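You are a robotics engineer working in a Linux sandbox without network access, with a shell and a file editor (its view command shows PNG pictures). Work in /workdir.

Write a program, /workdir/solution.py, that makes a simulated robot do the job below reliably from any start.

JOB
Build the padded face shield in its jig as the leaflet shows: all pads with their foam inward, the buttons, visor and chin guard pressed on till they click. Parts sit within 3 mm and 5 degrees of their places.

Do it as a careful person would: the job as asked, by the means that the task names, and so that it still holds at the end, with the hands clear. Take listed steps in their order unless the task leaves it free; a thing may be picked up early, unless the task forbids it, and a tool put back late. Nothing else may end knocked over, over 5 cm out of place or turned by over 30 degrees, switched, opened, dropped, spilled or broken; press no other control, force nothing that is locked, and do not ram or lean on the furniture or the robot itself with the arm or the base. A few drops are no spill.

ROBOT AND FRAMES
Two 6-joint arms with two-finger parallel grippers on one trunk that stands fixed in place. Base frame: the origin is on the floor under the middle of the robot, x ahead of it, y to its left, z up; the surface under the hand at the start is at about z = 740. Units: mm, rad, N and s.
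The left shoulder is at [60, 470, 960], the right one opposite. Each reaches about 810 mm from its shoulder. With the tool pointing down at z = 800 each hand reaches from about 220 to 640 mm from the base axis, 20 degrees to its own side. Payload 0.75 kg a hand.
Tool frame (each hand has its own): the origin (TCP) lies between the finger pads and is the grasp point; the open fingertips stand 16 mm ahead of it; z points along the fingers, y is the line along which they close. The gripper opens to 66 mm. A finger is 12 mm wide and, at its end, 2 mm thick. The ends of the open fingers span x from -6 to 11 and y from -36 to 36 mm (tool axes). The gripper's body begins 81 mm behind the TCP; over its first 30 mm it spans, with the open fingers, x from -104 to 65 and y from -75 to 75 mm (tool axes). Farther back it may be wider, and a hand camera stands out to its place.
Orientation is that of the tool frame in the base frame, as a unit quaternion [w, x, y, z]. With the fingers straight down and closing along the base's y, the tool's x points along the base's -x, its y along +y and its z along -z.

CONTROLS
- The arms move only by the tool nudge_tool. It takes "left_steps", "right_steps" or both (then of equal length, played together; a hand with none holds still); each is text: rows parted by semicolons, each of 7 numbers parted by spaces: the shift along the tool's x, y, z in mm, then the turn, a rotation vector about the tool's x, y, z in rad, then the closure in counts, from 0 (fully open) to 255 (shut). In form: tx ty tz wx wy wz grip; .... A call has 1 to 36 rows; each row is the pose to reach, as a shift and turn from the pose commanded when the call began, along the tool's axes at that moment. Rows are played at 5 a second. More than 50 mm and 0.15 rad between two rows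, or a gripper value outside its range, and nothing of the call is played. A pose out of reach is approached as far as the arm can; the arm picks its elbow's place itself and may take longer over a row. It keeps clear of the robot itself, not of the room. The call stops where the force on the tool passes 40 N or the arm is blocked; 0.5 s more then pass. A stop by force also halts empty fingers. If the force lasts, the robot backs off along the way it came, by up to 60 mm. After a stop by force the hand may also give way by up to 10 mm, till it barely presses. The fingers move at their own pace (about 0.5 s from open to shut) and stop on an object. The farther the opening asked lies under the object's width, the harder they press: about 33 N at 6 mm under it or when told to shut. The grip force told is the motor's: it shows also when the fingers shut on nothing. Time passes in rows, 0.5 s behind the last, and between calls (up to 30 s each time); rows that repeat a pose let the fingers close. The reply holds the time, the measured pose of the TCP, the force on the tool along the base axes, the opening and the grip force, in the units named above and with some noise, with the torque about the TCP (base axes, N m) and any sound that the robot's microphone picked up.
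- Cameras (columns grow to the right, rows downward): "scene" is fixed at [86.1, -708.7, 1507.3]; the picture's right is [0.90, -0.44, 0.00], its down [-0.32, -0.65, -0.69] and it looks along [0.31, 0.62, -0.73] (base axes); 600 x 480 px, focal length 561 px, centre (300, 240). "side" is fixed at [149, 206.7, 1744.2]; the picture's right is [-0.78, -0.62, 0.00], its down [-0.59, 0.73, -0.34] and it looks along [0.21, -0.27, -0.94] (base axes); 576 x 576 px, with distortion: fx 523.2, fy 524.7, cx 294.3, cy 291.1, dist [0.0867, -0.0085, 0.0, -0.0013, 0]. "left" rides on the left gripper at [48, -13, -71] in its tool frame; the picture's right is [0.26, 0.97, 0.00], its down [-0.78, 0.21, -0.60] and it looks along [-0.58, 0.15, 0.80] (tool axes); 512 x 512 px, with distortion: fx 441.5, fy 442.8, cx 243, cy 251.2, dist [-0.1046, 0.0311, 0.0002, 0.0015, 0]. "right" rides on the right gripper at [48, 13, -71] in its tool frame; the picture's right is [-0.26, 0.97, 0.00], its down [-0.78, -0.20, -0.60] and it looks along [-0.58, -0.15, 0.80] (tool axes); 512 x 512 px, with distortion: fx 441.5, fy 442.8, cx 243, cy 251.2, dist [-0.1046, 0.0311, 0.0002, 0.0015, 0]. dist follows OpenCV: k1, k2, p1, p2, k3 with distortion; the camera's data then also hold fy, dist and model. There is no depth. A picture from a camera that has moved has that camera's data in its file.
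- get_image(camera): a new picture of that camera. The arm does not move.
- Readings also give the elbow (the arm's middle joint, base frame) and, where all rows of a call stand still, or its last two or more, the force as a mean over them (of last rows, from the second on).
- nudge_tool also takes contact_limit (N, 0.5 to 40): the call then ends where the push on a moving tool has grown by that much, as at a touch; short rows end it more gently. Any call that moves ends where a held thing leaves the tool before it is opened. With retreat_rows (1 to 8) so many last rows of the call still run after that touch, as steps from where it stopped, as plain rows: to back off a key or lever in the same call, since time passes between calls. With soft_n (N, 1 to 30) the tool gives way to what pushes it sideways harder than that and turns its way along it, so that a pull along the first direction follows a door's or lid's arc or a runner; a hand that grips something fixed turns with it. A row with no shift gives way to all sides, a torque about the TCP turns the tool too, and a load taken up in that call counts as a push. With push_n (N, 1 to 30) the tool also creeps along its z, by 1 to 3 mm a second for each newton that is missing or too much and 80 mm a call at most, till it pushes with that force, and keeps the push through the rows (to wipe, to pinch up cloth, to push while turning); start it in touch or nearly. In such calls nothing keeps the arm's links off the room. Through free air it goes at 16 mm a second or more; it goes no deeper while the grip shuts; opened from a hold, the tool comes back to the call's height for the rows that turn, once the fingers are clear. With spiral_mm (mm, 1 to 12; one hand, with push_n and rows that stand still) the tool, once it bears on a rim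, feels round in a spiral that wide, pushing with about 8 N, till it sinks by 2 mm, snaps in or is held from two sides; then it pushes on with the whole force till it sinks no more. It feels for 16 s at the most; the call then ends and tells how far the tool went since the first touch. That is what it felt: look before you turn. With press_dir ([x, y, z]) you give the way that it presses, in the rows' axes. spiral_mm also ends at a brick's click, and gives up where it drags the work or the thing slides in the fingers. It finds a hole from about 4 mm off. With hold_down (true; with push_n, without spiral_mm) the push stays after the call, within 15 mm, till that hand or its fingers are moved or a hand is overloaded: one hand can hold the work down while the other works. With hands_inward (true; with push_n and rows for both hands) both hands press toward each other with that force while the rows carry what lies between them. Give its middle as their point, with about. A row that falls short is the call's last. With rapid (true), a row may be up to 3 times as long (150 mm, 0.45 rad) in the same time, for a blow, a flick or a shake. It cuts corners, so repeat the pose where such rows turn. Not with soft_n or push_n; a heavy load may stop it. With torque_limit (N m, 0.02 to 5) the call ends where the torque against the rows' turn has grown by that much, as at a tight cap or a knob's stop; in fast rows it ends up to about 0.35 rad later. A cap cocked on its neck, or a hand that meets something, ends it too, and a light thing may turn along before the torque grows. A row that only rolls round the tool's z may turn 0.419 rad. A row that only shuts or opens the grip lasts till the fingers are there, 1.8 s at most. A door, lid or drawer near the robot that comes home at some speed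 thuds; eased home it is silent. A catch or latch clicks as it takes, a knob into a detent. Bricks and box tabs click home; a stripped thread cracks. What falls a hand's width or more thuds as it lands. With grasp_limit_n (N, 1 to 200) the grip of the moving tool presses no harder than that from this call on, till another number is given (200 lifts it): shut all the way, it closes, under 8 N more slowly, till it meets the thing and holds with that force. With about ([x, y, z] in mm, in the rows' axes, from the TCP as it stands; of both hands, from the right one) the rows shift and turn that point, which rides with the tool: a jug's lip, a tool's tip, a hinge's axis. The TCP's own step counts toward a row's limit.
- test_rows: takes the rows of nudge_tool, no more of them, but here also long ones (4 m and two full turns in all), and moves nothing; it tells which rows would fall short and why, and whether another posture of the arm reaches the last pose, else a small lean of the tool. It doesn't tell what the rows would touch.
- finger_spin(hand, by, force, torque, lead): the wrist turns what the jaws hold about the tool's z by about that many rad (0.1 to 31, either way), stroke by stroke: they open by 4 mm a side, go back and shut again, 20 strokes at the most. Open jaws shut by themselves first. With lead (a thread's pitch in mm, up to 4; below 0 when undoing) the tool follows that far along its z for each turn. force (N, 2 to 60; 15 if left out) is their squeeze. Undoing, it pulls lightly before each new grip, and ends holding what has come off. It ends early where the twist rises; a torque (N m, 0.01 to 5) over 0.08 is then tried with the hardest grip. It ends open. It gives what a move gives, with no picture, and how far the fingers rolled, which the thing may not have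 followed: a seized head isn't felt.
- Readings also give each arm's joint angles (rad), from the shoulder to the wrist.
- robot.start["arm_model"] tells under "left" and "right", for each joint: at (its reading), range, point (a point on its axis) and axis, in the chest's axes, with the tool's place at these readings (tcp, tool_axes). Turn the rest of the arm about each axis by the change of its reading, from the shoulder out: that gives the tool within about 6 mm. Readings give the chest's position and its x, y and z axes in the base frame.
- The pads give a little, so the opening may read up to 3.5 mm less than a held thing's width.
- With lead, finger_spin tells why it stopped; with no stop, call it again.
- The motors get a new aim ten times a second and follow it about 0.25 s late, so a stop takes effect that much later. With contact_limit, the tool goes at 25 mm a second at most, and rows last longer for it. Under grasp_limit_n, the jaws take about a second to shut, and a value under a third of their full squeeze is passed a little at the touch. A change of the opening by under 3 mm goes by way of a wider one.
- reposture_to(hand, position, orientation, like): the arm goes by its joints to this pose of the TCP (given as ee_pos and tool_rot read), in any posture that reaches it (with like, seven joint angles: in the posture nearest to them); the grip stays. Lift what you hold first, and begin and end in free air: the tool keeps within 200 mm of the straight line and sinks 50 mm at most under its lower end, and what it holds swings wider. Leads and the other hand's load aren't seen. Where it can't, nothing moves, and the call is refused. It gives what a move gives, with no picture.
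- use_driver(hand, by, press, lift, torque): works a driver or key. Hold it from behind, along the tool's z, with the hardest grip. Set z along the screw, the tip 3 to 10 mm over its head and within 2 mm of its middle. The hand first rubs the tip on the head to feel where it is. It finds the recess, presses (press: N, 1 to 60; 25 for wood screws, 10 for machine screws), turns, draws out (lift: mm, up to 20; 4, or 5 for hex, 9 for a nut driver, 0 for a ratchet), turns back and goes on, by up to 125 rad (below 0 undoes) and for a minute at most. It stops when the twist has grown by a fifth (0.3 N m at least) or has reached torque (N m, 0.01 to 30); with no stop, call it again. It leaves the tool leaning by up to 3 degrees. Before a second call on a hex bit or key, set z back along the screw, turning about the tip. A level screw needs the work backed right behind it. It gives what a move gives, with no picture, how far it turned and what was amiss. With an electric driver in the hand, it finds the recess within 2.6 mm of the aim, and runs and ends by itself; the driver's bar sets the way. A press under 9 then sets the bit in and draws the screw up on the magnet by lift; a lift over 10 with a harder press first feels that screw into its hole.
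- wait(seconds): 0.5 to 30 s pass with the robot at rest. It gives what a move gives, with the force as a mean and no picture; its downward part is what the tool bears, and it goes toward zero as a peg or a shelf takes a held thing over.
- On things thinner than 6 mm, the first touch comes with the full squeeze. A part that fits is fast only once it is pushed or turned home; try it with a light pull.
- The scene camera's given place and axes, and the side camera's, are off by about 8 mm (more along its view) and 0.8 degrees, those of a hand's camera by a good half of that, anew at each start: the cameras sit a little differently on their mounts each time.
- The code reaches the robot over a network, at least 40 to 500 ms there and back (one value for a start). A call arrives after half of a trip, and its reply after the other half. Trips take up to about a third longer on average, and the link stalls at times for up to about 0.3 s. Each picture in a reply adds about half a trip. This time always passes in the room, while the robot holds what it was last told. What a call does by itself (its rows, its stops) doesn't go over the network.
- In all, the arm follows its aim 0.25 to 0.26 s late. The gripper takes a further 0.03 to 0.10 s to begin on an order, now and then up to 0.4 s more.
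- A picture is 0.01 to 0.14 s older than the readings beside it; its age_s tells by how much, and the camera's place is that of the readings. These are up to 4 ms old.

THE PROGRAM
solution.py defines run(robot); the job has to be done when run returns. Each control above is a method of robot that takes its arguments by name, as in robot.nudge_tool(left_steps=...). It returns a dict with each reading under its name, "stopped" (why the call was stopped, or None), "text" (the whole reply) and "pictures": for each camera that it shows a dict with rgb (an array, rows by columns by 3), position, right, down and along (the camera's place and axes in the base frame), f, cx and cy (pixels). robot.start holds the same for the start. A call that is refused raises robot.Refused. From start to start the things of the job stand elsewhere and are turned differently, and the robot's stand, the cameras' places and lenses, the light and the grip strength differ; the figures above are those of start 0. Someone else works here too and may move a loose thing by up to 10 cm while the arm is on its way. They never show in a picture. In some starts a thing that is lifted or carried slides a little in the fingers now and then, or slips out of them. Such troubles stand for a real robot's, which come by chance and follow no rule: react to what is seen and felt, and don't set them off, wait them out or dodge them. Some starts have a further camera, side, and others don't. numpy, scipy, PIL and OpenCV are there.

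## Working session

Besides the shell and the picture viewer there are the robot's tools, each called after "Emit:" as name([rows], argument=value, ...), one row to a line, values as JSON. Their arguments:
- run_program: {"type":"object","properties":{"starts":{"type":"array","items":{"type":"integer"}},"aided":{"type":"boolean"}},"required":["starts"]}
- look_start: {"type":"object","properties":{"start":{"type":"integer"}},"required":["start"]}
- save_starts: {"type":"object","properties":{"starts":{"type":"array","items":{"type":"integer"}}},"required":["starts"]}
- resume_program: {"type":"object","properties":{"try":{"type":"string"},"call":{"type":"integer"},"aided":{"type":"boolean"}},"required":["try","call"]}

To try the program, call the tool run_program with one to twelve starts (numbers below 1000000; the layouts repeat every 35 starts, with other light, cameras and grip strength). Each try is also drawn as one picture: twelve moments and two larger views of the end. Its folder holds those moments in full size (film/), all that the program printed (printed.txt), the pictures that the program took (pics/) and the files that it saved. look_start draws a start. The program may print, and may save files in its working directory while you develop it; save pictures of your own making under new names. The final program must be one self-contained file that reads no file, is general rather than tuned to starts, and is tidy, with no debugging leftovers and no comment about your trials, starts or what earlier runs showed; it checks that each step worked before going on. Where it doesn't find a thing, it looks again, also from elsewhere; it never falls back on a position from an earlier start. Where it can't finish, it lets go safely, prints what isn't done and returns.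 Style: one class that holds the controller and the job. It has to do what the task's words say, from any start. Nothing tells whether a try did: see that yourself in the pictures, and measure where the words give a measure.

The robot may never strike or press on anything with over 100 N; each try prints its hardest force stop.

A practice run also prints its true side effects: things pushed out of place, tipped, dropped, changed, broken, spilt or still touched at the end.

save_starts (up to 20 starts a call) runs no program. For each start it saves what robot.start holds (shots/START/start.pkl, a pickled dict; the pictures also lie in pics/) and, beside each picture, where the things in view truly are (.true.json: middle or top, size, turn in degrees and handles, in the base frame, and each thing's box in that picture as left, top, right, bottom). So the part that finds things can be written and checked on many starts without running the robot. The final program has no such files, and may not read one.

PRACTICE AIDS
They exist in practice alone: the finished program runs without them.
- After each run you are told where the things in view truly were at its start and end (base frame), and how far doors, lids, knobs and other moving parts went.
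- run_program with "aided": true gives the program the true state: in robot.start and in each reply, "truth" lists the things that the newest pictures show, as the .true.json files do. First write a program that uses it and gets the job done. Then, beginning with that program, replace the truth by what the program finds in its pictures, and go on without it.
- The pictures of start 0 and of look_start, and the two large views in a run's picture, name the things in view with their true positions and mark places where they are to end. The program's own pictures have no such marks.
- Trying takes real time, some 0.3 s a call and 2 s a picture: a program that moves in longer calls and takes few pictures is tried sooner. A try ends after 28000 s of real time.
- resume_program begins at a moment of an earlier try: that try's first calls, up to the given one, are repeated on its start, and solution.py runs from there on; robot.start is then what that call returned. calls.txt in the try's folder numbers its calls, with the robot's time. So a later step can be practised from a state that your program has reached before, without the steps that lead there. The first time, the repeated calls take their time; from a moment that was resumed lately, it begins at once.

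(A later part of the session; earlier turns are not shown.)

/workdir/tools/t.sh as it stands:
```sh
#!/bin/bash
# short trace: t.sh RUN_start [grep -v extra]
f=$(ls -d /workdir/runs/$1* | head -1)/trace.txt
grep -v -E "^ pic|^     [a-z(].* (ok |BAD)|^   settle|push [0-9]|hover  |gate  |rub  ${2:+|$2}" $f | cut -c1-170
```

Emit:
run_program(starts=[152,153,154,155,156,157,160,163,167,172,173,178])

```text
start 152: the program ran to its end; ended at 1145 s after 833 calls; force stops 0; side effects: none; picture: runs/047_start152/film.png
truly, at the start (base frame, mm): shield frame middle [376.0, 287.0, 753.0], turned 56.0 degrees; back strap middle [586.0, 279.0, 747.0], turned 72.0 degrees; wide pad middle [399.0, -258.0, 749.0], turned -107.0 degrees; wide pad middle [590.0, -391.0, 749.0], turned 176.0 degrees; wide pad middle [233.0, -408.0, 749.0], turned -164.0 degrees; wide pad middle [294.0, -320.0, 749.0], turned 145.0 degrees; temple pad middle [258.0, -146.0, 749.0], turned 6.0 degrees; temple pad middle [273.0, -104.0, 749.0], turned -115.0 degrees; strap button middle [599.0, -48.0, 746.0], turned -150.0 degrees; strap button middle [292.0, -271.0, 746.0], turned -28.0 degrees; shield visor middle [530.0, -237.0, 820.0], turned 147.0 degrees; chin guard middle [452.0, -358.0, 747.0], turned -2.0 degrees; clip packet middle [360.0, -580.0, 751.0], turned -95.0 degrees; pad packet middle [460.0, -640.0, 751.0], turned -95.0 degrees; ear saver bundle middle [270.0, -630.0, 750.0], turned -86.0 degrees; elastic roll middle [360.0, -680.0, 750.0], turned -90.0 degrees
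truly, at the end (base frame, mm): shield frame middle [426.0, -20.0, 761.0], turned -90.0 degrees; back strap middle [326.0, -20.0, 763.0], turned -90.0 degrees; wide pad middle [462.0, -68.0, 759.0], turned -135.0 degrees; wide pad middle [482.0, -20.0, 759.0], turned -90.0 degrees; wide pad middle [309.0, -19.0, 763.0], turned 90.0 degrees; wide pad middle [463.0, 27.0, 759.0], turned -45.0 degrees; temple pad middle [415.0, 47.0, 759.0], turned 0.0 degrees; temple pad middle [415.0, -87.0, 759.0], turned 180.0 degrees; strap button middle [343.0, -92.0, 775.0], turned 158.0 degrees; strap button middle [343.0, 52.0, 775.0], turned -149.0 degrees; shield visor middle [480.0, -21.0, 831.0], turned -90.0 degrees; chin guard middle [500.0, -21.0, 911.0], turned -90.0 degrees; clip packet middle [360.0, -580.0, 751.0], turned -95.0 degrees; ear saver bundle middle [270.0, -630.0, 750.0], turned -86.0 degrees; elastic roll middle [360.0, -680.0, 750.0], turned -90.0 degrees; pad packet middle [460.0, -640.0, 751.0], turned -95.0 degrees
calls 833 pics 176 cpu 207 setbacks 7 stuck 6 The face shield is built.

start 153: the program ran to its end; ended at 992 s after 724 calls; force stops 0; side effects: none; picture: runs/047_start153/film.png
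truly, at the start (base frame, mm): shield frame middle [439.0, 185.0, 753.0], turned -74.0 degrees; back strap middle [659.0, 119.0, 747.0], turned -67.0 degrees; wide pad middle [500.0, -453.0, 749.0], turned 47.0 degrees; wide pad middle [340.0, -35.0, 749.0], turned 89.0 degrees; wide pad middle [457.0, -319.0, 749.0], turned -162.0 degrees; wide pad middle [413.0, -492.0, 749.0], turned -38.0 degrees; temple pad middle [547.0, -293.0, 749.0], turned -159.0 degrees; temple pad middle [670.0, -194.0, 749.0], turned 79.0 degrees; strap button middle [337.0, -162.0, 746.0], turned 135.0 degrees; strap button middle [554.0, -223.0, 746.0], turned 31.0 degrees; shield visor middle [670.0, -480.0, 820.0], turned 149.0 degrees; chin guard middle [345.0, -304.0, 747.0], turned 100.0 degrees
truly, at the end (base frame, mm): shield frame middle [525.0, -70.0, 761.0], turned -90.0 degrees; back strap middle [426.0, -70.0, 763.0], turned -90.0 degrees; wide pad middle [409.0, -69.0, 763.0], turned 90.0 degrees; wide pad middle [561.0, -23.0, 759.0], turned -45.0 degrees; wide pad middle [581.0, -71.0, 759.0], turned -90.0 degrees; wide pad middle [561.0, -118.0, 759.0], turned -135.0 degrees; temple pad middle [514.0, -3.0, 759.0], turned 0.0 degrees; temple pad middle [513.0, -137.0, 759.0], turned 180.0 degrees; strap button middle [442.0, -142.0, 775.0], turned -167.0 degrees; strap button middle [442.0, 2.0, 775.0], turned -16.0 degrees; shield visor middle [579.0, -71.0, 831.0], turned -91.0 degrees; chin guard middle [599.0, -71.0, 911.0], turned -91.0 degrees; ear saver bundle middle [370.0, -680.0, 750.0], turned -86.0 degrees; clip packet middle [460.0, -630.0, 751.0], turned -95.0 degrees; elastic roll middle [460.0, -730.0, 750.0], turned -90.0 degrees
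calls 724 pics 158 cpu 137 setbacks 0 stuck 1 The face shield is built.

start 154: the program ran to its end; ended at 1266 s after 968 calls; force stops 0; side effects: none; picture: runs/047_start154/film.png
truly, at the start (base frame, mm): shield frame middle [446.0, 391.0, 753.0], turned -101.0 degrees; back strap middle [631.0, 298.0, 747.0], turned -117.0 degrees; wide pad middle [325.0, 50.0, 749.0], turned -102.0 degrees; wide pad middle [306.0, -362.0, 749.0], turned -165.0 degrees; wide pad middle [322.0, -413.0, 749.0], turned -31.0 degrees; wide pad middle [377.0, -66.0, 749.0], turned -20.0 degrees; temple pad middle [459.0, -364.0, 749.0], turned 85.0 degrees; temple pad middle [510.0, -408.0, 749.0], turned -71.0 degrees; strap button middle [349.0, -133.0, 746.0], turned -9.0 degrees; strap button middle [427.0, -122.0, 746.0], turned 58.0 degrees; shield visor middle [700.0, -174.0, 820.0], turned -155.0 degrees; chin guard middle [499.0, -196.0, 747.0], turned -109.0 degrees; clip packet middle [460.0, -480.0, 751.0], turned -95.0 degrees; ear saver bundle middle [370.0, -530.0, 750.0], turned -86.0 degrees; pad packet middle [560.0, -540.0, 751.0], turned -95.0 degrees; elastic roll middle [460.0, -580.0, 750.0], turned -90.0 degrees
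truly, at the end (base frame, mm): shield frame middle [525.0, 80.0, 761.0], turned -90.0 degrees; back strap middle [426.0, 80.0, 763.0], turned -90.0 degrees; wide pad middle [561.0, 128.0, 759.0], turned -45.0 degrees; wide pad middle [409.0, 79.0, 763.0], turned 90.0 degrees; wide pad middle [561.0, 32.0, 759.0], turned -135.0 degrees; wide pad middle [581.0, 81.0, 759.0], turned -90.0 degrees; temple pad middle [514.0, 147.0, 759.0], turned 0.0 degrees; temple pad middle [514.0, 13.0, 759.0], turned -180.0 degrees; strap button middle [442.0, 152.0, 775.0], turned -117.0 degrees; strap button middle [442.0, 8.0, 775.0], turned -26.0 degrees; shield visor middle [579.0, 80.0, 831.0], turned -90.0 degrees; chin guard middle [599.0, 80.0, 911.0], turned -90.0 degrees; ear saver bundle middle [370.0, -530.0, 750.0], turned -86.0 degrees; clip packet middle [460.0, -480.0, 751.0], turned -95.0 degrees; elastic roll middle [460.0, -580.0, 750.0], turned -90.0 degrees; pad packet middle [560.0, -540.0, 751.0], turned -95.0 degrees
calls 968 pics 199 cpu 223 setbacks 0 stuck 10 The face shield is built.

start 155: the program ran to its end; ended at 1091 s after 819 calls; force stops 0; side effects: none; picture: runs/047_start155/film.png
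truly, at the start (base frame, mm): shield frame middle [330.0, 434.0, 753.0], turned 108.0 degrees; back strap middle [521.0, 289.0, 747.0], turned 69.0 degrees; wide pad middle [241.0, 187.0, 749.0], turned 46.0 degrees; wide pad middle [436.0, -123.0, 749.0], turned 96.0 degrees; wide pad middle [298.0, -355.0, 749.0], turned 26.0 degrees; wide pad middle [222.0, -40.0, 749.0], turned -150.0 degrees; temple pad middle [233.0, -209.0, 749.0], turned 136.0 degrees; temple pad middle [241.0, 134.0, 749.0], turned 169.0 degrees; strap button middle [278.0, -39.0, 746.0], turned 124.0 degrees; strap button middle [299.0, 237.0, 746.0], turned -91.0 degrees; shield visor middle [585.0, -273.0, 820.0], turned 65.0 degrees; chin guard middle [286.0, -221.0, 747.0], turned -94.0 degrees
truly, at the end (base frame, mm): shield frame middle [426.0, 80.0, 761.0], turned -89.0 degrees; back strap middle [327.0, 79.0, 763.0], turned -90.0 degrees; wide pad middle [461.0, 129.0, 759.0], turned -44.0 degrees; wide pad middle [462.0, 33.0, 759.0], turned -134.0 degrees; wide pad middle [310.0, 79.0, 763.0], turned 90.0 degrees; wide pad middle [482.0, 80.0, 759.0], turned -89.0 degrees; temple pad middle [415.0, 13.0, 759.0], turned -179.0 degrees; temple pad middle [415.0, 147.0, 759.0], turned 1.0 degrees; strap button middle [342.0, 151.0, 775.0], turned 153.0 degrees; strap button middle [344.0, 7.0, 775.0], turned -165.0 degrees; shield visor middle [480.0, 81.0, 831.0], turned -90.0 degrees; chin guard middle [500.0, 81.0, 911.0], turned -89.0 degrees; clip packet middle [360.0, -480.0, 751.0], turned -95.0 degrees; ear saver bundle middle [270.0, -530.0, 750.0], turned -86.0 degrees; elastic roll middle [360.0, -580.0, 750.0], turned -90.0 degrees; pad packet middle [460.0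, -540.0, 751.0], turned -95.0 degrees
calls 819 pics 178 cpu 191 setbacks 0 stuck 3 The face shield is built.

start 156: the program ran to its end; ended at 1022 s after 769 calls; force stops 0; side effects: none; picture: runs/047_start156/film.png
truly, at the start (base frame, mm): shield frame middle [386.0, 192.0, 753.0], turned -95.0 degrees; back strap middle [590.0, 234.0, 747.0], turned -51.0 degrees; wide pad middle [378.0, -168.0, 749.0], turned 43.0 degrees; wide pad middle [296.0, -117.0, 749.0], turned -60.0 degrees; wide pad middle [392.0, -493.0, 749.0], turned 48.0 degrees; wide pad middle [328.0, -225.0, 749.0], turned -107.0 degrees; temple pad middle [346.0, -279.0, 749.0], turned 119.0 degrees; temple pad middle [451.0, -407.0, 749.0], turned 153.0 degrees; strap button middle [435.0, 398.0, 746.0], turned 82.0 degrees; strap button middle [576.0, -182.0, 746.0], turned 131.0 degrees; shield visor middle [566.0, -332.0, 820.0], turned 179.0 degrees; chin guard middle [342.0, -388.0, 747.0], turned 70.0 degrees
truly, at the end (base frame, mm): shield frame middle [475.0, -21.0, 761.0], turned -90.0 degrees; back strap middle [376.0, -20.0, 763.0], turned -90.0 degrees; wide pad middle [359.0, -20.0, 763.0], turned 90.0 degrees; wide pad middle [512.0, 26.0, 759.0], turned -45.0 degrees; wide pad middle [531.0, -21.0, 759.0], turned -90.0 degrees; wide pad middle [512.0, -68.0, 759.0], turned -135.0 degrees; temple pad middle [465.0, 46.0, 759.0], turned 0.0 degrees; temple pad middle [464.0, -88.0, 759.0], turned 180.0 degrees; strap button middle [392.0, 52.0, 775.0], turned -37.0 degrees; strap button middle [392.0, -92.0, 775.0], turned -159.0 degrees; shield visor middle [529.0, -21.0, 831.0], turned -90.0 degrees; chin guard middle [549.0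, -21.0, 911.0], turned -90.0 degrees; clip packet middle [410.0, -580.0, 751.0], turned -95.0 degrees; ear saver bundle middle [320.0, -630.0, 750.0], turned -86.0 degrees; elastic roll middle [410.0, -680.0, 750.0], turned -90.0 degrees; pad packet middle [510.0, -640.0, 751.0], turned -95.0 degrees
calls 769 pics 169 cpu 149 setbacks 1 stuck 4 The face shield is built.

start 157: the program ran to its end; ended at 1552 s after 874 calls; force stops 0; side effects: none; picture: runs/047_start157/film.png
truly, at the start (base frame, mm): shield frame middle [327.0, 263.0, 753.0], turned 19.0 degrees; back strap middle [611.0, 297.0, 747.0], turned -174.0 degrees; wide pad middle [215.0, -247.0, 749.0], turned 4.0 degrees; wide pad middle [585.0, -45.0, 749.0], turned 52.0 degrees; wide pad middle [240.0, -469.0, 749.0], turned 20.0 degrees; wide pad middle [291.0, -202.0, 749.0], turned -90.0 degrees; temple pad middle [222.0, -149.0, 749.0], turned 2.0 degrees; temple pad middle [497.0, -171.0, 749.0], turned 13.0 degrees; strap button middle [429.0, -220.0, 746.0], turned 61.0 degrees; strap button middle [471.0, -251.0, 746.0], turned 162.0 degrees; shield visor middle [670.0, -293.0, 820.0], turned 166.0 degrees; chin guard middle [351.0, -362.0, 747.0], turned -154.0 degrees
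truly, at the end (base frame, mm): shield frame middle [426.0, -21.0, 761.0], turned -90.0 degrees; back strap middle [327.0, -20.0, 763.0], turned -90.0 degrees; wide pad middle [482.0, -22.0, 759.0], turned -90.0 degrees; wide pad middle [462.0, -69.0, 759.0], turned -135.0 degrees; wide pad middle [310.0, -19.0, 763.0], turned 90.0 degrees; wide pad middle [463.0, 26.0, 759.0], turned -45.0 degrees; temple pad middle [415.0, -88.0, 759.0], turned 180.0 degrees; temple pad middle [416.0, 46.0, 759.0], turned 0.0 degrees; strap button middle [342.0, -92.0, 775.0], turned 117.0 degrees; strap button middle [344.0, 52.0, 775.0], turned 139.0 degrees; shield visor middle [480.0, -21.0, 831.0], turned -90.0 degrees; chin guard middle [500.0, -21.0, 911.0], turned -91.0 degrees; clip packet middle [360.0, -580.0, 751.0], turned -95.0 degrees; ear saver bundle middle [270.0, -630.0, 750.0], turned -86.0 degrees; elastic roll middle [360.0, -680.0, 750.0], turned -90.0 degrees; pad packet middle [460.0, -640.0, 751.0], turned -95.0 degrees
calls 874 pics 206 cpu 227 setbacks 2 stuck 3 The face shield is built.

start 160: the program ran to its end; ended at 1544 s after 1049 calls; force stops 0; side effects: none; picture: runs/047_start160/film.png
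truly, at the start (base frame, mm): shield frame middle [443.0, 322.0, 753.0], turned 105.0 degrees; back strap middle [695.0, 266.0, 747.0], turned 114.0 degrees; wide pad middle [501.0, -138.0, 749.0], turned 77.0 degrees; wide pad middle [466.0, -196.0, 749.0], turned 75.0 degrees; wide pad middle [418.0, -308.0, 749.0], turned -156.0 degrees; wide pad middle [679.0, -254.0, 749.0], turned 17.0 degrees; temple pad middle [602.0, -275.0, 749.0], turned -60.0 degrees; temple pad middle [407.0, -379.0, 749.0], turned 85.0 degrees; strap button middle [373.0, -158.0, 746.0], turned -160.0 degrees; strap button middle [579.0, -222.0, 746.0], turned -81.0 degrees; shield visor middle [683.0, -147.0, 820.0], turned -179.0 degrees; chin guard middle [525.0, -340.0, 747.0], turned 79.0 degrees; clip packet middle [510.0, -530.0, 751.0], turned -95.0 degrees; ear saver bundle middle [420.0, -580.0, 750.0], turned -86.0 degrees
truly, at the end (base frame, mm): shield frame middle [576.0, 30.0, 761.0], turned -89.0 degrees; back strap middle [478.0, 28.0, 763.0], turned -89.0 degrees; wide pad middle [612.0, 78.0, 759.0], turned -44.0 degrees; wide pad middle [632.0, 30.0, 759.0], turned -89.0 degrees; wide pad middle [461.0, 28.0, 763.0], turned 91.0 degrees; wide pad middle [614.0, -16.0, 759.0], turned -134.0 degrees; temple pad middle [565.0, 97.0, 759.0], turned 1.0 degrees; temple pad middle [566.0, -37.0, 759.0], turned -179.0 degrees; strap button middle [493.0, 101.0, 775.0], turned 166.0 degrees; strap button middle [494.0, -43.0, 775.0], turned -148.0 degrees; shield visor middle [630.0, 31.0, 831.0], turned -89.0 degrees; chin guard middle [650.0, 31.0, 911.0], turned -89.0 degrees; ear saver bundle middle [420.0, -580.0, 750.0], turned -86.0 degrees; clip packet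 middle [510.0, -530.0, 751.0], turned -95.0 degrees; elastic roll middle [510.0, -630.0, 750.0], turned -90.0 degrees
calls 1049 pics 219 cpu 220 setbacks 0 stuck 1 The face shield is built.

start 163: the program ran to its end; ended at 1434 s after 889 calls; force stops 0; side effects: none; picture: runs/047_start163/film.png
truly, at the start (base frame, mm): shield frame middle [331.0, 260.0, 753.0], turned 63.0 degrees; back strap middle [522.0, 243.0, 747.0], turned -108.0 degrees; wide pad middle [501.0, -176.0, 749.0], turned -31.0 degrees; wide pad middle [258.0, -225.0, 749.0], turned -69.0 degrees; wide pad middle [256.0, -503.0, 749.0], turned -95.0 degrees; wide pad middle [232.0, -321.0, 749.0], turned -128.0 degrees; temple pad middle [534.0, -308.0, 749.0], turned 90.0 degrees; temple pad middle [601.0, -352.0, 749.0], turned 77.0 degrees; strap button middle [219.0, 25.0, 746.0], turned 10.0 degrees; strap button middle [416.0, -273.0, 746.0], turned 15.0 degrees; shield visor middle [592.0, -85.0, 820.0], turned -90.0 degrees; chin guard middle [370.0, -386.0, 747.0], turned -115.0 degrees; clip packet middle [360.0, -580.0, 751.0], turned -95.0 degrees; ear saver bundle middle [270.0, -630.0, 750.0], turned -86.0 degrees; pad packet middle [460.0, -640.0, 751.0], turned -95.0 degrees; elastic roll middle [360.0, -680.0, 750.0], turned -90.0 degrees
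truly, at the end (base frame, mm): shield frame middle [425.0, -20.0, 761.0], turned -90.0 degrees; back strap middle [326.0, -20.0, 763.0], turned -90.0 degrees; wide pad middle [461.0, 28.0, 759.0], turned -45.0 degrees; wide pad middle [482.0, -20.0, 759.0], turned -90.0 degrees; wide pad middle [310.0, -20.0, 763.0], turned 90.0 degrees; wide pad middle [462.0, -68.0, 759.0], turned -135.0 degrees; temple pad middle [416.0, -87.0, 759.0], turned -180.0 degrees; temple pad middle [415.0, 47.0, 759.0], turned 0.0 degrees; strap button middle [343.0, -92.0, 775.0], turned -168.0 degrees; strap button middle [342.0, 52.0, 775.0], turned -62.0 degrees; shield visor middle [480.0, -20.0, 831.0], turned -90.0 degrees; chin guard middle [499.0, -20.0, 911.0], turned -90.0 degrees; clip packet middle [360.0, -580.0, 751.0], turned -95.0 degrees; ear saver bundle middle [270.0, -630.0, 750.0], turned -86.0 degrees; elastic roll middle [360.0, -680.0, 750.0], turned -90.0 degrees; pad packet middle [460.0, -640.0, 751.0], turned -95.0 degrees
calls 889 pics 199 cpu 207 setbacks 2 stuck 2 The face shield is built.

start 167: the program ran to its end; ended at 1622 s after 1232 calls; force stops 0; side effects: none; picture: runs/047_start167/film.png
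truly, at the start (base frame, mm): shield frame middle [482.0, 261.0, 753.0], turned 6.0 degrees; back strap middle [487.0, 93.0, 747.0], turned 175.0 degrees; wide pad middle [413.0, -545.0, 749.0], turned 82.0 degrees; wide pad middle [364.0, -309.0, 749.0], turned -79.0 degrees; wide pad middle [563.0, -268.0, 749.0], turned 32.0 degrees; wide pad middle [503.0, -517.0, 749.0], turned 146.0 degrees; temple pad middle [623.0, -296.0, 749.0], turned 173.0 degrees; temple pad middle [545.0, -318.0, 749.0], turned 90.0 degrees; strap button middle [312.0, -8.0, 746.0], turned -63.0 degrees; strap button middle [368.0, 87.0, 746.0], turned -143.0 degrees; shield visor middle [630.0, -407.0, 820.0], turned 7.0 degrees; chin guard middle [463.0, -271.0, 747.0], turned -97.0 degrees; leaflet middle [778.0, 28.0, 873.0], turned -83.0 degrees
truly, at the end (base frame, mm): shield frame middle [526.0, -71.0, 761.0], turned -90.0 degrees; back strap middle [427.0, -70.0, 763.0], turned -90.0 degrees; wide pad middle [582.0, -70.0, 759.0], turned -90.0 degrees; wide pad middle [562.0, -118.0, 759.0], turned -135.0 degrees; wide pad middle [562.0, -23.0, 759.0], turned -45.0 degrees; wide pad middle [410.0, -70.0, 763.0], turned 90.0 degrees; temple pad middle [514.0, -4.0, 759.0], turned 0.0 degrees; temple pad middle [515.0, -138.0, 759.0], turned 180.0 degrees; strap button middle [443.0, -143.0, 775.0], turned -21.0 degrees; strap button middle [443.0, 1.0, 775.0], turned -8.0 degrees; shield visor middle [580.0, -71.0, 831.0], turned -90.0 degrees; chin guard middle [600.0, -71.0, 911.0], turned -91.0 degrees; ear saver bundle middle [370.0, -680.0, 750.0], turned -86.0 degrees; clip packet middle [460.0, -630.0, 751.0], turned -95.0 degrees; elastic roll middle [460.0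, -730.0, 750.0], turned -90.0 degrees
calls 1232 pics 261 cpu 276 setbacks 4 stuck 6 The face shield is built.

start 172: the program ran to its end; ended at 1302 s after 886 calls; force stops 0; side effects: none; picture: runs/047_start172/film.png
truly, at the start (base frame, mm): shield frame middle [331.0, 418.0, 753.0], turned 88.0 degrees; back strap middle [484.0, 335.0, 747.0], turned -106.0 degrees; wide pad middle [324.0, 276.0, 749.0], turned 38.0 degrees; wide pad middle [261.0, -429.0, 749.0], turned 83.0 degrees; wide pad middle [234.0, -325.0, 749.0], turned -78.0 degrees; wide pad middle [248.0, 54.0, 749.0], turned 33.0 degrees; temple pad middle [562.0, 68.0, 749.0], turned 76.0 degrees; temple pad middle [342.0, -179.0, 749.0], turned 172.0 degrees; strap button middle [477.0, -84.0, 746.0], turned 12.0 degrees; strap button middle [385.0, -101.0, 746.0], turned -67.0 degrees; shield visor middle [598.0, -223.0, 820.0], turned 30.0 degrees; chin guard middle [417.0, -271.0, 747.0], turned 132.0 degrees; leaflet middle [721.0, 209.0, 873.0], turned -96.0 degrees
truly, at the end (base frame, mm): shield frame middle [425.0, 80.0, 761.0], turned -90.0 degrees; back strap middle [326.0, 80.0, 763.0], turned -90.0 degrees; wide pad middle [481.0, 79.0, 759.0], turned -90.0 degrees; wide pad middle [461.0, 32.0, 759.0], turned -135.0 degrees; wide pad middle [309.0, 80.0, 763.0], turned 90.0 degrees; wide pad middle [462.0, 127.0, 759.0], turned -45.0 degrees; temple pad middle [413.0, 13.0, 759.0], turned 180.0 degrees; temple pad middle [414.0, 147.0, 759.0], turned 0.0 degrees; strap button middle [342.0, 8.0, 775.0], turned 7.0 degrees; strap button middle [343.0, 152.0, 775.0], turned -171.0 degrees; shield visor middle [479.0, 79.0, 831.0],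 turned -90.0 degrees; chin guard middle [499.0, 79.0, 911.0], turned -90.0 degrees; clip packet middle [360.0, -480.0, 751.0], turned -95.0 degrees; ear saver bundle middle [270.0, -530.0, 750.0], turned -86.0 degrees; elastic roll middle [360.0, -580.0, 750.0], turned -90.0 degrees; pad packet middle [460.0, -540.0, 751.0], turned -95.0 degrees
calls 886 pics 190 cpu 201 setbacks 2 stuck 1 The face shield is built.

start 173: the program ran to its end; ended at 1235 s after 933 calls; force stops 0; side effects: none; picture: runs/047_start173/film.png
truly, at the start (base frame, mm): shield frame middle [279.0, 355.0, 753.0], turned -175.0 degrees; back strap middle [503.0, 382.0, 747.0], turned -109.0 degrees; wide pad middle [277.0, -361.0, 749.0], turned -105.0 degrees; wide pad middle [304.0, -199.0, 749.0], turned -64.0 degrees; wide pad middle [205.0, -347.0, 749.0], turned 144.0 degrees; wide pad middle [219.0, -176.0, 749.0], turned -150.0 degrees; temple pad middle [517.0, 60.0, 749.0], turned 3.0 degrees; temple pad middle [386.0, -145.0, 749.0], turned 53.0 degrees; strap button middle [418.0, 320.0, 746.0], turned -22.0 degrees; strap button middle [326.0, -139.0, 746.0], turned -112.0 degrees; shield visor middle [533.0, -102.0, 820.0], turned -161.0 degrees; chin guard middle [410.0, -345.0, 747.0], turned 128.0 degrees; leaflet middle [693.0, 202.0, 873.0], turned -94.0 degrees; clip packet middle [310.0, -430.0, 751.0], turned -95.0 degrees
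truly, at the end (base frame, mm): shield frame middle [375.0, 130.0, 761.0], turned -90.0 degrees; back strap middle [277.0, 130.0, 763.0], turned -90.0 degrees; wide pad middle [412.0, 82.0, 759.0], turned -135.0 degrees; wide pad middle [432.0, 130.0, 759.0], turned -90.0 degrees; wide pad middle [412.0, 178.0, 759.0], turned -45.0 degrees; wide pad middle [260.0, 130.0, 763.0], turned 90.0 degrees; temple pad middle [364.0, 197.0, 759.0], turned 0.0 degrees; temple pad middle [364.0, 63.0, 759.0], turned 180.0 degrees; strap button middle [293.0, 202.0, 775.0], turned -33.0 degrees; strap button middle [293.0, 58.0, 775.0], turned 157.0 degrees; shield visor middle [430.0, 130.0, 831.0], turned -90.0 degrees; chin guard middle [449.0, 130.0, 911.0], turned -90.0 degrees; clip packet middle [310.0, -430.0, 751.0], turned -95.0 degrees; ear saver bundle middle [220.0, -480.0, 750.0], turned -86.0 degrees; elastic roll middle [310.0, -530.0, 750.0], turned -90.0 degrees; pad packet middle [410.0, -490.0, 751.0], turned -95.0 degrees
calls 933 pics 195 cpu 218 setbacks 3 stuck 4 The face shield is built.

start 178: the program ran to its end; ended at 1041 s after 762 calls; force stops 0; side effects: none; picture: runs/047_start178/film.png
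truly, at the start (base frame, mm): shield frame middle [402.0, 320.0, 753.0], turned 88.0 degrees; back strap middle [645.0, 258.0, 747.0], turned 99.0 degrees; wide pad middle [335.0, -426.0, 749.0], turned 84.0 degrees; wide pad middle [389.0, -518.0, 749.0], turned -41.0 degrees; wide pad middle [549.0, -335.0, 749.0], turned 172.0 degrees; wide pad middle [323.0, -20.0, 749.0], turned -96.0 degrees; temple pad middle [352.0, -247.0, 749.0], turned -175.0 degrees; temple pad middle [364.0, -140.0, 749.0], turned 17.0 degrees; strap button middle [362.0, 129.0, 746.0], turned 131.0 degrees; strap button middle [479.0, -185.0, 746.0], turned 35.0 degrees; shield visor middle [659.0, -240.0, 820.0], turned -121.0 degrees; chin guard middle [704.0, -389.0, 747.0], turned 167.0 degrees; clip packet middle [460.0, -580.0, 751.0], turned -95.0 degrees; ear saver bundle middle [370.0, -630.0, 750.0], turned -86.0 degrees; pad packet middle [560.0, -640.0, 751.0], turned -95.0 degrees; elastic roll middle [460.0, -680.0, 750.0], turned -90.0 degrees
truly, at the end (base frame, mm): shield frame middle [525.0, -20.0, 761.0], turned -90.0 degrees; back strap middle [427.0, -20.0, 763.0], turned -90.0 degrees; wide pad middle [562.0, 27.0, 759.0], turned -45.0 degrees; wide pad middle [410.0, -20.0, 763.0], turned 90.0 degrees; wide pad middle [562.0, -68.0, 759.0], turned -135.0 degrees; wide pad middle [581.0, -20.0, 759.0], turned -90.0 degrees; temple pad middle [514.0, 47.0, 759.0], turned 0.0 degrees; temple pad middle [515.0, -87.0, 759.0], turned -180.0 degrees; strap button middle [442.0, 52.0, 775.0], turned -100.0 degrees; strap button middle [443.0, -92.0, 775.0], turned 67.0 degrees; shield visor middle [579.0, -20.0, 831.0], turned -90.0 degrees; chin guard middle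 [599.0, -20.0, 911.0], turned -89.0 degrees; ear saver bundle middle [370.0, -630.0, 750.0], turned -86.0 degrees; clip packet middle [460.0, -580.0, 751.0], turned -95.0 degrees; elastic roll middle [460.0, -680.0, 750.0], turned -90.0 degrees; pad packet middle [560.0, -640.0, 751.0], turned -95.0 degrees
calls 762 pics 161 cpu 161 setbacks 0 stuck 0 The face shield is built.
```

```bash
cd /workdir; for s in 152 156 157 163 167 172 173; do echo "--- $s"; tools/t.sh 047_start$s "INSPECT|inspected|misfit|picked|lineup" | grep -B4 "^Setback" | cut -c1-140 | grep -v "^--"; done
```

```text
--- 152
      stuck    #278 (0.2 -1.3 15.3 | -0.5 -0.4 yaw -0.1) doubt 0.33 sdz 0.4 F [6.  4.6 8.6] gap 17.2
      pressed  #305 (-1.4 0.4 -0.2 | -1.2 -0.4 yaw -0.3) doubt 0.55 sdz 0.5 F [15.  13.4  2.3] gap 17.2
   #310 refind wide pad left False 
      end3     #313 (-0.3 -0.2 1.0 | 0.5 0.1 yaw 0.0) doubt 0.28 sdz 0.4
Setback: the left arm has no free way.
Setback: the left arm has no free way.
Setback: the left arm has no free way.
Setback: the left arm has no free way.
Setback: the left arm has no free way.
Setback: the left arm has no free way.
Setback: the left arm has no free way.
--- 156
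   #449 ===== temple pad right cost 6.6 w 24.0 lean 21 cant 0 skew -0 [ 345. -280.]
      pressed  #488 (5.8 0.3 3.8 | -0.1 1.2 yaw -1.2) doubt 0.61 sdz 0.6 F [13.4 15.5 -3. ] gap 22.9
   #495 refind temple pad right False 
      end5     #501 (6.0 -0.9 3.4 | -4.0 -0.6 yaw -0.2) doubt 0.15 sdz 0.2
Setback: the temple pad is not home.
--- 157
   #99 new visor (660.5 -324.7 740.0 | 0.0 -0.0 yaw -103.9)
   #111 new chin guard (354.5 -372.7 740.0 | 0.0 -0.0 yaw -64.1)
   #117 ===== frame left cost 2.9 w 3.3 lean 7 cant 0 skew -0 [316. 296.]
   #119 refind frame left False 
Setback: the frame is not where it was.
   #124 refind frame left False 
   #124 forget frame [316.15 295.83]
   #124 new frame (415.9 243.2 740.0 | 0.0 -0.0 yaw 107.3)
Setback: things are not where they were.
--- 163
   #410 stopover 5.7 wide pad [ 462. -250.]
   #410 ===== wide pad right cost 3.9 w 18.0 lean 21 cant 0 skew 0 [ 239. -323.]
   #436 ===== wide pad right cost 1.7 w 18.0 lean 7 cant 0 skew 0 [ 461. -249.]
   #438 refind wide pad right False 
Setback: the wide pad is not where it was.
   #443 refind wide pad right False 
   #443 forget wide pad [ 461.22 -248.74]
   #443 new wide pad (387.5 -189.1 740.0 | 0.0 -0.0 yaw 116.7)
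Setback: things are not where they were.
--- 167
   #309 refind wide pad right False 
   #311 refind wide pad right False 
   #313 refind wide pad left False 
   #313 forget wide pad [589.37 -60.63]
Setback: the wide pad is not home.
      stuck    #404 (1.0 -0.3 6.0 | 0.3 -0.5 yaw 0.0) doubt 0.79 sdz 0.7 F [-14.5  -9.2   5.6] gap 2.4
      pressed  #424 (1.6 0.6 3.9 | -0.0 0.3 yaw 0.0) doubt 0.76 sdz 0.6 F [ 3.4  0.9 11. ] gap 2.4
   #429 refind frame left True (-2.2 0.2 3.6 | 1.7 -4.0 yaw -1.0)
      end5     #437 (1.2 -0.3 6.9 | 0.2 -3.9 yaw -0.2) doubt 0.13 sdz 0.1
Setback: the frame is not home.
   #445 ===== frame right cost 2.4 w 3.3 lean 0 cant 0 skew 0 [561. -68.]
      stuck    #478 (0.2 0.3 4.6 | 0.2 0.2 yaw 0.1) doubt 0.53 sdz 0.4 F [ 0.8  1.  -0.9] gap 2.4
      pressed  #504 (1.2 0.7 4.1 | 0.4 -0.6 yaw 0.1) doubt 0.52 sdz 0.4 F [ 6.3  2.9 12.3] gap 2.4
      end5     #516 (1.3 0.4 6.9 | -0.0 -3.9 yaw 0.4) doubt 0.11 sdz 0.1
Setback: the frame is not home.
   #525 ===== frame right cost 2.6 w 3.3 lean 7 cant 0 skew 0 [561. -66.]
      pressed  #537 (1.6 1.0 4.7 | 0.8 -0.4 yaw -0.2) doubt 3.24 sdz 1.8 F [1.3 1.2 5.8] gap 2.4
   #542 refind frame left None 
      end5     #549 (2.3 0.4 7.0 | 0.0 -3.9 yaw 0.2) doubt 0.13 sdz 0.1
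Setback: the frame is not home.
--- 172
   #770 nudge_tool None ['heard: snap']
      pressed  #770 (1.1 -0.6 0.1 | 0.1 0.6 yaw -0.1) doubt 0.69 sdz 0.6 F [-3.2  3.3  6.3] gap 0.6
   #779 ===== chin guard right cost 4.2 w 7.7 lean 35 cant 0 skew -0 [ 423. -269.]
   #781 refind chin guard right False 
Setback: the chin guard is not where it was.
   #786 refind chin guard right False 
   #786 forget chin guard [ 422.97 -269.32]
Setback: things are not where they were.
--- 173
   #909   centring 1.56 (-0.1 -0.4 1.6 | -1.1 0.4 yaw 0.1)
   #913   centring 1.86 (-0.1 -0.5 2.0 | -1.2 0.5 yaw 0.1)
      pressed  #915 (-66.6 -72.0 20.4 | -2.0 0.5 yaw 149.4) doubt 0.81 sdz 0.8 F [-1.3  3.4  0. ] gap 16.0
      end2     #920 (-0.0 0.3 -0.5 | -0.3 0.2 yaw -0.0) doubt 0.27 sdz 0.4
Setback: the left arm has no free way.
Setback: the left arm has no free way.
Setback: the left arm has no free way.
```

```bash
cd /workdir; grep -n -E "^ pic|#3[0-9][0-9]|Setback" runs/047_start152/trace.txt | awk '/#305/{f=1} f' | grep -v push | head -30 | cut -c1-150; echo; tools/t.sh 047_start173 | tail -24 | cut -c1-150;  grep "^ pic" runs/047_start173/trace.txt | tail -5
```

```text
489:      gate     #305 (-1.4 0.4 -0.2 | -1.2 -0.4 yaw -0.3) doubt 0.55 sdz 0.5 F [15.  13.4  2.3] gap 17.2
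490:      pressed  #305 (-1.4 0.4 -0.2 | -1.2 -0.4 yaw -0.3) doubt 0.55 sdz 0.5 F [15.  13.4  2.3] gap 17.2
492: pic o065_r #309 (477.7 -20.3 806.8 | -0.0 14.5 yaw -89.9) gap 27.2
496: pic o066_l #310 (299.6 -24.9 892.3 | 31.4 15.2 yaw 138.3) gap 66.0
503:   #310 refind wide pad left False 
504: pic o067_r #313 (431.5 5.1 905.6 | 13.6 -7.5 yaw 138.8) gap 27.2
509:      end3     #313 (-0.3 -0.2 1.0 | 0.5 0.1 yaw 0.0) doubt 0.28 sdz 0.4
510:   #313 frame misfit 0.36 (0.2 0.3 0.2 | -0.0 0.0 yaw 0.2) 
511:Setback: the left arm has no free way.
512:   #315 frame misfit 0.36 (0.2 0.3 0.2 | -0.0 0.0 yaw 0.2) 
513:Setback: the left arm has no free way.
514:   #317 frame misfit 0.36 (0.2 0.3 0.2 | -0.0 0.0 yaw 0.2) 
515:Setback: the left arm has no free way.
516:   #319 frame misfit 0.36 (0.2 0.3 0.2 | -0.0 0.0 yaw 0.2) 
517:Setback: the left arm has no free way.
518:   #321 frame misfit 0.36 (0.2 0.3 0.2 | -0.0 0.0 yaw 0.2) 
519:Setback: the left arm has no free way.
520:   #323 frame misfit 0.36 (0.2 0.3 0.2 | -0.0 0.0 yaw 0.2) 
521:Setback: the left arm has no free way.
522:   #325 frame misfit 0.36 (0.2 0.3 0.2 | -0.0 0.0 yaw 0.2) 
523:Setback: the left arm has no free way.
524:   #327 frame misfit 0.36 (0.2 0.3 0.2 | -0.0 0.0 yaw 0.2) 
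525: pic o068_r #333 (330.1 -255.7 937.6 | 11.5 -48.5 yaw -97.3) gap 66.0
532:   #333 ===== wide pad right cost 5.6 w 36.0 lean 14 cant 0 skew -0 [ 290. -324.]
533: pic o069_r #336 (296.1 -315.3 803.7 | 0.3 13.9 yaw 55.1) gap 58.0
540: pic o070_r #345 (295.0 -315.9 762.5 | -0.3 15.7 yaw 55.3) gap 58.0
543:   #346 picked [ 0.7 -0.  -0.8] gap 34.8
545: pic o071_r #348 (298.0 -313.1 794.4 | -0.2 14.9 yaw 55.0) gap 34.8
548:      lineup   #348 (-126.0 371.6 21.8 | 0.2 0.1 yaw -170.3) doubt 0.74 sdz 0.8 F [ 1.1  1.3 -8.2] gap 34.8
549: pic o072_r #352 (453.4 22.1 797.6 | -0.1 14.3 yaw -135.1) gap 34.8

   #816 frame misfit 0.42 (-0.8 0.0 -0.2 | 0.2 0.1 yaw -0.1) 
   #821 ===== chin guard right cost 4.2 w 7.7 lean 35 cant 0 skew -0 [ 413. -344.]
   #834 picked [-1.6  0.  -0.9] gap 6.8
      lineup   #836 (-47.0 -476.1 -136.0 | -0.7 1.0 yaw -141.2) doubt 2.27 sdz 1.9 F [ 8.3  8.2 -7.6] gap 6.8
   #856 nudge_tool None ['heard: snap']
      pressed  #856 (0.2 -1.0 -0.5 | -0.8 0.8 yaw -0.1) doubt 0.50 sdz 0.4 F [-0.9 -1.3  3.2] gap 6.8
   #860 INSPECT
   #875 inspected, pics 4 open None
   #876 refind frame left None 
      end5     #884 (-0.0 -1.1 -0.1 | 0.0 -0.0 yaw -0.9) doubt 0.09 sdz 0.1
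   #884 is_centred False misfit 0.98 (-0.0 -1.1 -0.1 | 0.0 -0.0 yaw -0.9)
   #884 ===== button left cost 1.5 w 17.0 lean 0 cant 0 skew 90 [294.  61.]
   #900 picked [-0.9 -0.   0.1] gap 16.0
   #902   centring 0.78 (-0.7 -0.8 0.7 | -0.6 0.2 yaw -0.3)
   #905   centring 1.11 (-0.2 -0.1 1.0 | -0.8 0.3 yaw 0.0)
   #909   centring 1.56 (-0.1 -0.4 1.6 | -1.1 0.4 yaw 0.1)
   #913   centring 1.86 (-0.1 -0.5 2.0 | -1.2 0.5 yaw 0.1)
      pressed  #915 (-66.6 -72.0 20.4 | -2.0 0.5 yaw 149.4) doubt 0.81 sdz 0.8 F [-1.3  3.4  0. ] gap 16.0
      end2     #920 (-0.0 0.3 -0.5 | -0.3 0.2 yaw -0.0) doubt 0.27 sdz 0.4
   #920 is_centred True misfit 0.44 (-0.0 0.3 -0.5 | -0.3 0.2 yaw -0.0)
Setback: the left arm has no free way.
Setback: the left arm has no free way.
Setback: the left arm has no free way.
The face shield is built.
 pic o191_r #905 (398.1 49.7 959.7 | 12.1 -51.2 yaw 144.8) gap 65.9
 pic o192_r #909 (398.5 49.8 959.9 | 12.1 -51.2 yaw 144.9) gap 65.9
 pic o193_r #913 (398.8 49.8 960.0 | 12.2 -51.2 yaw 144.9) gap 65.9
 pic o194_l #919 (292.5 61.4 823.6 | -1.9 0.2 yaw -30.1) gap 25.8
 pic o195_r #920 (399.0 49.7 959.6 | 12.2 -51.3 yaw 144.9) gap 65.9
```

```bash
cd /workdir; tools/t.sh 047_start167 | awk '/#2[5-9][0-9]/{f=1} f' | head -64 | cut -c1-150
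```

```text
   #257 picked [-1.2  0.  -0.1] gap 17.2
      lineup   #259 (-473.7 184.9 21.2 | -0.1 0.2 yaw 171.5) doubt 1.46 sdz 1.3 F [ 8.3  0.2 -7.1] gap 17.2
      stuck    #301 (0.7 -1.1 16.8 | -0.4 0.3 yaw 0.3) doubt 0.81 sdz 0.8 F [ 2.3 -0.3  2.8] gap 17.2
      pressed  #301 (0.7 -1.1 16.8 | -0.4 0.3 yaw 0.3) doubt 0.81 sdz 0.8 F [ 2.3 -0.3  2.8] gap 17.2
   #305 refind frame right True (3.4 1.5 2.9 | 0.2 -2.5 yaw 1.5)
   #305 refind wide pad right False 
   #306 refind wide pad left False 
   #309 refind wide pad right False 
   #311 refind wide pad right False 
   #313 refind wide pad left False 
   #313 forget wide pad [589.37 -60.63]
Setback: the wide pad is not home.
   #315 frame misfit 3.56 (4.4 1.9 3.4 | 0.0 -2.5 yaw 2.9) REDO frame
   #320 ===== frame right cost 2.5 w 3.3 lean 0 cant 0 skew -0 [565. -63.]
   #331 picked [-1.6  0.  -2. ] gap 2.4
      lineup   #333 (4.8 3.4 33.9 | -0.0 -2.9 yaw 3.1) doubt 0.67 sdz 1.0 F [ 2.7  2.6 -7.2] gap 2.4
   #338 refind frame left True (-1.7 -1.6 -0.0 | -0.2 0.7 yaw 0.1)
      stuck    #354 (1.3 0.6 4.9 | 0.4 -0.1 yaw 0.0) doubt 0.45 sdz 0.4 F [15.5 10.6 -0.3] gap 2.4
      lineup   #355 (2.1 1.2 12.1 | 0.6 -0.5 yaw 0.0) doubt 0.49 sdz 0.4 F [16.4 10.8 -6.6] gap 2.4
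      stuck    #378 (-0.2 -0.1 4.9 | 0.3 -0.2 yaw 0.1) doubt 0.44 sdz 0.4 F [13.2  9.6 -0.6] gap 2.4
   #382 refind strap left True (0.3 0.0 -2.7 | -0.0 -2.8 yaw 0.2)
      stuck    #390 (1.7 1.4 5.6 | 1.6 -1.0 yaw -0.2) doubt 0.41 sdz 0.4 F [-8.8 -6.5  7.2] gap 2.4
   #396 refind frame left True (0.5 0.3 0.0 | -0.1 -1.9 yaw -0.0)
   #396 refind strap left True (-0.2 -0.0 2.4 | -0.3 2.3 yaw -0.1)
      stuck    #404 (1.0 -0.3 6.0 | 0.3 -0.5 yaw 0.0) doubt 0.79 sdz 0.7 F [-14.5  -9.2   5.6] gap 2.4
      pressed  #424 (1.6 0.6 3.9 | -0.0 0.3 yaw 0.0) doubt 0.76 sdz 0.6 F [ 3.4  0.9 11. ] gap 2.4
   #429 refind frame left True (-2.2 0.2 3.6 | 1.7 -4.0 yaw -1.0)
      end5     #437 (1.2 -0.3 6.9 | 0.2 -3.9 yaw -0.2) doubt 0.13 sdz 0.1
Setback: the frame is not home.
   #439 frame misfit 6.37 (1.2 -0.3 6.9 | 0.2 -3.9 yaw -0.2) REDO frame
   #445 new wide pad (588.6 -65.8 761.7 | -87.5 0.9 yaw 92.8)
   #445 ===== frame right cost 2.4 w 3.3 lean 0 cant 0 skew 0 [561. -68.]
   #455 picked [-0.2 -0.  -1.1] gap 2.4
      lineup   #457 (2.4 1.1 39.5 | 0.3 -4.2 yaw -0.1) doubt 0.90 sdz 1.4 F [ 3.   2.8 -7.1] gap 2.4
      stuck    #478 (0.2 0.3 4.6 | 0.2 0.2 yaw 0.1) doubt 0.53 sdz 0.4 F [ 0.8  1.  -0.9] gap 2.4
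      lineup   #479 (1.2 0.3 10.0 | 0.2 -0.1 yaw 0.2) doubt 0.55 sdz 0.5 F [11.4  8.6 -6.1] gap 2.4
      pressed  #504 (1.2 0.7 4.1 | 0.4 -0.6 yaw 0.1) doubt 0.52 sdz 0.4 F [ 6.3  2.9 12.3] gap 2.4
      end5     #516 (1.3 0.4 6.9 | -0.0 -3.9 yaw 0.4) doubt 0.11 sdz 0.1
Setback: the frame is not home.
   #518 frame misfit 6.38 (1.3 0.4 6.9 | -0.0 -3.9 yaw 0.4) REDO frame
   #525 ===== frame right cost 2.6 w 3.3 lean 7 cant 0 skew 0 [561. -66.]
   #535 picked [-0.9  0.  -1.5] gap 2.4
      pressed  #537 (1.6 1.0 4.7 | 0.8 -0.4 yaw -0.2) doubt 3.24 sdz 1.8 F [1.3 1.2 5.8] gap 2.4
   #542 refind frame left None 
      end5     #549 (2.3 0.4 7.0 | 0.0 -3.9 yaw 0.2) doubt 0.13 sdz 0.1
Setback: the frame is not home.
   #551 frame misfit 6.37 (2.3 0.4 7.0 | 0.0 -3.9 yaw 0.2) REDO frame
   #557 ===== frame right cost 2.4 w 3.3 lean 0 cant 0 skew -0 [563. -67.]
   #571 picked [ 0.7  0.  -5.5] gap 2.4
      lineup   #573 (3.9 0.9 36.6 | -0.8 -5.3 yaw 0.1) doubt 0.96 sdz 1.1 F [ 1.7  1.4 -7.3] gap 2.4
      pressed  #601 (0.8 0.1 -0.1 | -0.6 0.7 yaw -0.2) doubt 0.64 sdz 0.5 F [-1.4 -1.2  1.1] gap 2.4
      end2     #606 (0.2 -0.7 -0.0 | -0.1 0.1 yaw -0.1) doubt 0.20 sdz 0.2
   #606 frame misfit 0.39 (0.2 -0.7 -0.0 | -0.1 0.1 yaw -0.1) 
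   #612 stopover 34.3 wide pad [ 370. -462.]
   #612 ===== wide pad right cost 29.3 w 36.0 lean 48 cant 0 skew -0 [578. -67.]
   #624 refind frame right True (3.2 0.5 1.4 | -0.8 0.9 yaw 0.1)
   #625 picked [0.9 0.  0.1] gap 35.2
   #642 frame misfit 1.44 (1.9 0.6 -1.7 | -0.2 0.8 yaw 0.1) 
   #645 ===== wide pad right cost 5.1 w 36.0 lean 35 cant 0 skew 0 [ 371. -460.]
   #656 picked [-1.8 -0.   0.5] gap 34.8
      lineup   #658 (-398.3 218.2 17.9 | 0.0 -0.9 yaw -89.2) doubt 1.21 sdz 1.2 F [ 5.7  1.7 -6.7] gap 34.8
      pressed  #688 (0.3 1.3 -0.8 | -0.2 -0.4 yaw 0.3) doubt 0.63 sdz 0.6 F [ 6.4  6.1 -0.6] gap 34.8
      end2     #693 (-0.2 -0.5 0.4 | -3.7 -0.4 yaw -0.1) doubt 0.25 sdz 0.2
   #693 frame misfit 0.37 (-0.0 -0.4 -0.2 | -0.2 0.0 yaw 0.2) 
```

```bash
cd /workdir; awk '/#27[0-9]/{f=1} /#306/{exit} f' runs/047_start167/trace.txt | grep -E "push|gate|stuck|settle" | cut -c1-130; grep -c "no free way" runs/0[34]*/trace.txt | grep -v ":0"
```

```text
      push 0   #270 (0.5 -0.2 17.2 | 0.0 -0.5 yaw -0.4) doubt 0.61 sdz 0.6 F [-2.  -1.1  3.6] gap 17.2
      push 0   #271 (1.2 0.7 14.6 | -0.1 0.3 yaw -0.5) doubt 0.63 sdz 0.6 F [-1.1 -1.2 -1.6] gap 17.2
      push 0   #272 (1.4 0.2 14.3 | -0.4 0.4 yaw -0.4) doubt 0.63 sdz 0.6 F [10.8  5.2 -3.4] gap 17.2
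   settle 3 calls, left 1.49 [-0.24  1.43  0.94]
      push 0   #275 (-0.0 -0.4 13.9 | -0.6 1.2 yaw -0.3) doubt 0.32 sdz 0.3 F [-9.2 -3.9 -1. ] gap 17.2
      push 0   #276 (-1.1 1.3 9.8 | -0.3 1.4 yaw -0.3) doubt 0.35 sdz 0.3 F [ 2.3  1.4 -4.3] gap 17.2
      push 0   #277 (0.6 0.3 13.7 | -0.4 0.1 yaw 0.1) doubt 0.42 sdz 0.4 F [18.   7.6 -4.1] gap 17.2
      push 0   #278 (-0.1 0.7 13.4 | -0.2 0.1 yaw -0.0) doubt 0.44 sdz 0.4 F [-9.5 -3.3 -0.3] gap 17.2
      push 0   #279 (-0.2 0.3 12.4 | -0.2 0.1 yaw -0.4) doubt 0.46 sdz 0.4 F [18.4  9.  -3.4] gap 17.2
   settle 5 calls, left 0.40 [-0.27 -0.18  0.5 ]
      gate     #279 (-0.2 0.3 12.4 | -0.2 0.1 yaw -0.4) doubt 0.46 sdz 0.4 F [18.4  9.  -3.4] gap 17.2
      push 0   #280 (0.3 0.4 10.6 | -0.4 -0.1 yaw -0.2) doubt 0.48 sdz 0.5 F [-3.6 -3.3  3.5] gap 17.2
      push 0   #281 (0.4 -0.6 12.8 | -0.6 -0.1 yaw -0.1) doubt 0.49 sdz 0.5 F [-12.8  -5.9   0.7] gap 17.2
      push 3   #282 (-2.1 -0.5 8.9 | -0.8 0.9 yaw -0.1) doubt 0.52 sdz 0.5 F [11.9  4.8 -0.9] gap 17.2
      push 0   #283 (0.4 -1.0 8.8 | -0.9 -0.1 yaw -0.5) doubt 0.56 sdz 0.5 F [3.4 1.1 3.4] gap 17.2
      push 3   #284 (-3.7 -0.5 4.4 | -0.9 1.3 yaw -0.3) doubt 0.58 sdz 0.6 F [12.3  5.1 -0.6] gap 17.2
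      gate     #284 (-3.7 -0.5 4.4 | -0.9 1.3 yaw -0.3) doubt 0.58 sdz 0.6 F [12.3  5.1 -0.6] gap 17.2
      gate     #284 (-3.7 -0.5 4.4 | -0.9 1.3 yaw -0.3) doubt 0.58 sdz 0.6 F [12.3  5.1 -0.6] gap 17.2
      push 0   #285 (-0.7 0.3 1.4 | -1.0 0.1 yaw -0.5) doubt 0.63 sdz 0.6 F [8.3 3.7 0.6] gap 17.2
      push 0   #286 (-0.7 0.6 0.2 | -1.0 0.1 yaw -0.5) doubt 0.63 sdz 0.6 F [18.4  7.5 -4. ] gap 17.2
      push 0   #287 (-0.9 0.7 -0.8 | -0.9 -0.1 yaw -0.6) doubt 0.64 sdz 0.6 F [-3.1 -1.  -1.1] gap 17.2
      push 0   #288 (-0.6 0.4 -0.2 | -0.7 -0.4 yaw -0.7) doubt 0.64 sdz 0.6 F [-0.1  0.5 -2. ] gap 17.2
      push 3   #289 (-1.6 0.7 -0.8 | -0.9 -0.1 yaw -0.6) doubt 0.65 sdz 0.6 F [9.4 4.4 1. ] gap 17.2
      push 3   #290 (5.9 -7.9 27.6 | -2.6 -1.2 yaw 0.3) doubt 0.71 sdz 0.7 F [-16.8  -7.6   1.9] gap 17.2
      push 3   #291 (-4.2 -1.4 24.3 | 0.5 0.5 yaw 0.6) doubt 0.73 sdz 0.7 F [-12.6  -5.1   0.8] gap 17.2
      push 3   #292 (3.7 -0.1 24.0 | -0.4 1.5 yaw 0.2) doubt 0.75 sdz 0.7 F [-7.5 -3.6  1.8] gap 17.2
      push 3   #293 (-8.4 -1.0 21.8 | 0.7 2.3 yaw 0.6) doubt 0.76 sdz 0.8 F [-16.4  -7.1   1.2] gap 17.2
      push 3   #294 (7.1 -0.2 24.0 | -0.6 0.7 yaw 0.2) doubt 0.78 sdz 0.8 F [2.5 2.4 3.8] gap 17.2
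      push 3   #295 (-8.7 -2.0 25.5 | 1.1 1.4 yaw 0.6) doubt 0.79 sdz 0.8 F [-16.3  -7.7   2.2] gap 17.2
      push 3   #296 (-0.6 1.3 24.7 | 0.5 1.7 yaw 0.8) doubt 0.79 sdz 0.8 F [-6.3 -2.   0.8] gap 17.2
      gate     #296 (-0.6 1.3 24.7 | 0.5 1.7 yaw 0.8) doubt 0.79 sdz 0.8 F [-6.3 -2.   0.8] gap 17.2
      push 0   #297 (0.2 -1.5 24.5 | 0.4 0.2 yaw 0.1) doubt 0.80 sdz 0.8 F [11.2  5.2 -0.2] gap 17.2
      push 3   #298 (-2.0 0.4 17.3 | 0.5 0.6 yaw 0.3) doubt 0.80 sdz 0.8 F [ 9.2  4.8 -0.5] gap 17.2
      push 0   #299 (0.6 -1.3 18.3 | 0.1 -0.3 yaw -0.1) doubt 0.81 sdz 0.8 F [1.7 0.6 0.2] gap 17.2
      push 3   #300 (0.9 -1.2 16.9 | -0.1 -0.5 yaw -0.1) doubt 0.81 sdz 0.8 F [8.  2.8 3. ] gap 17.2
      push 3   #301 (0.7 -1.1 16.8 | -0.4 0.3 yaw 0.3) doubt 0.81 sdz 0.8 F [ 2.3 -0.3  2.8] gap 17.2
      stuck    #301 (0.7 -1.1 16.8 | -0.4 0.3 yaw 0.3) doubt 0.81 sdz 0.8 F [ 2.3 -0.3  2.8] gap 17.2
      push 1   #302 (0.8 -1.3 16.9 | -0.7 0.6 yaw 0.3) doubt 0.81 sdz 0.8 F [5.4 2.9 0.2] gap 17.2
runs/033_start134/trace.txt:1
runs/041_start4/trace.txt:1
runs/047_start152/trace.txt:7
runs/047_start173/trace.txt:3
```

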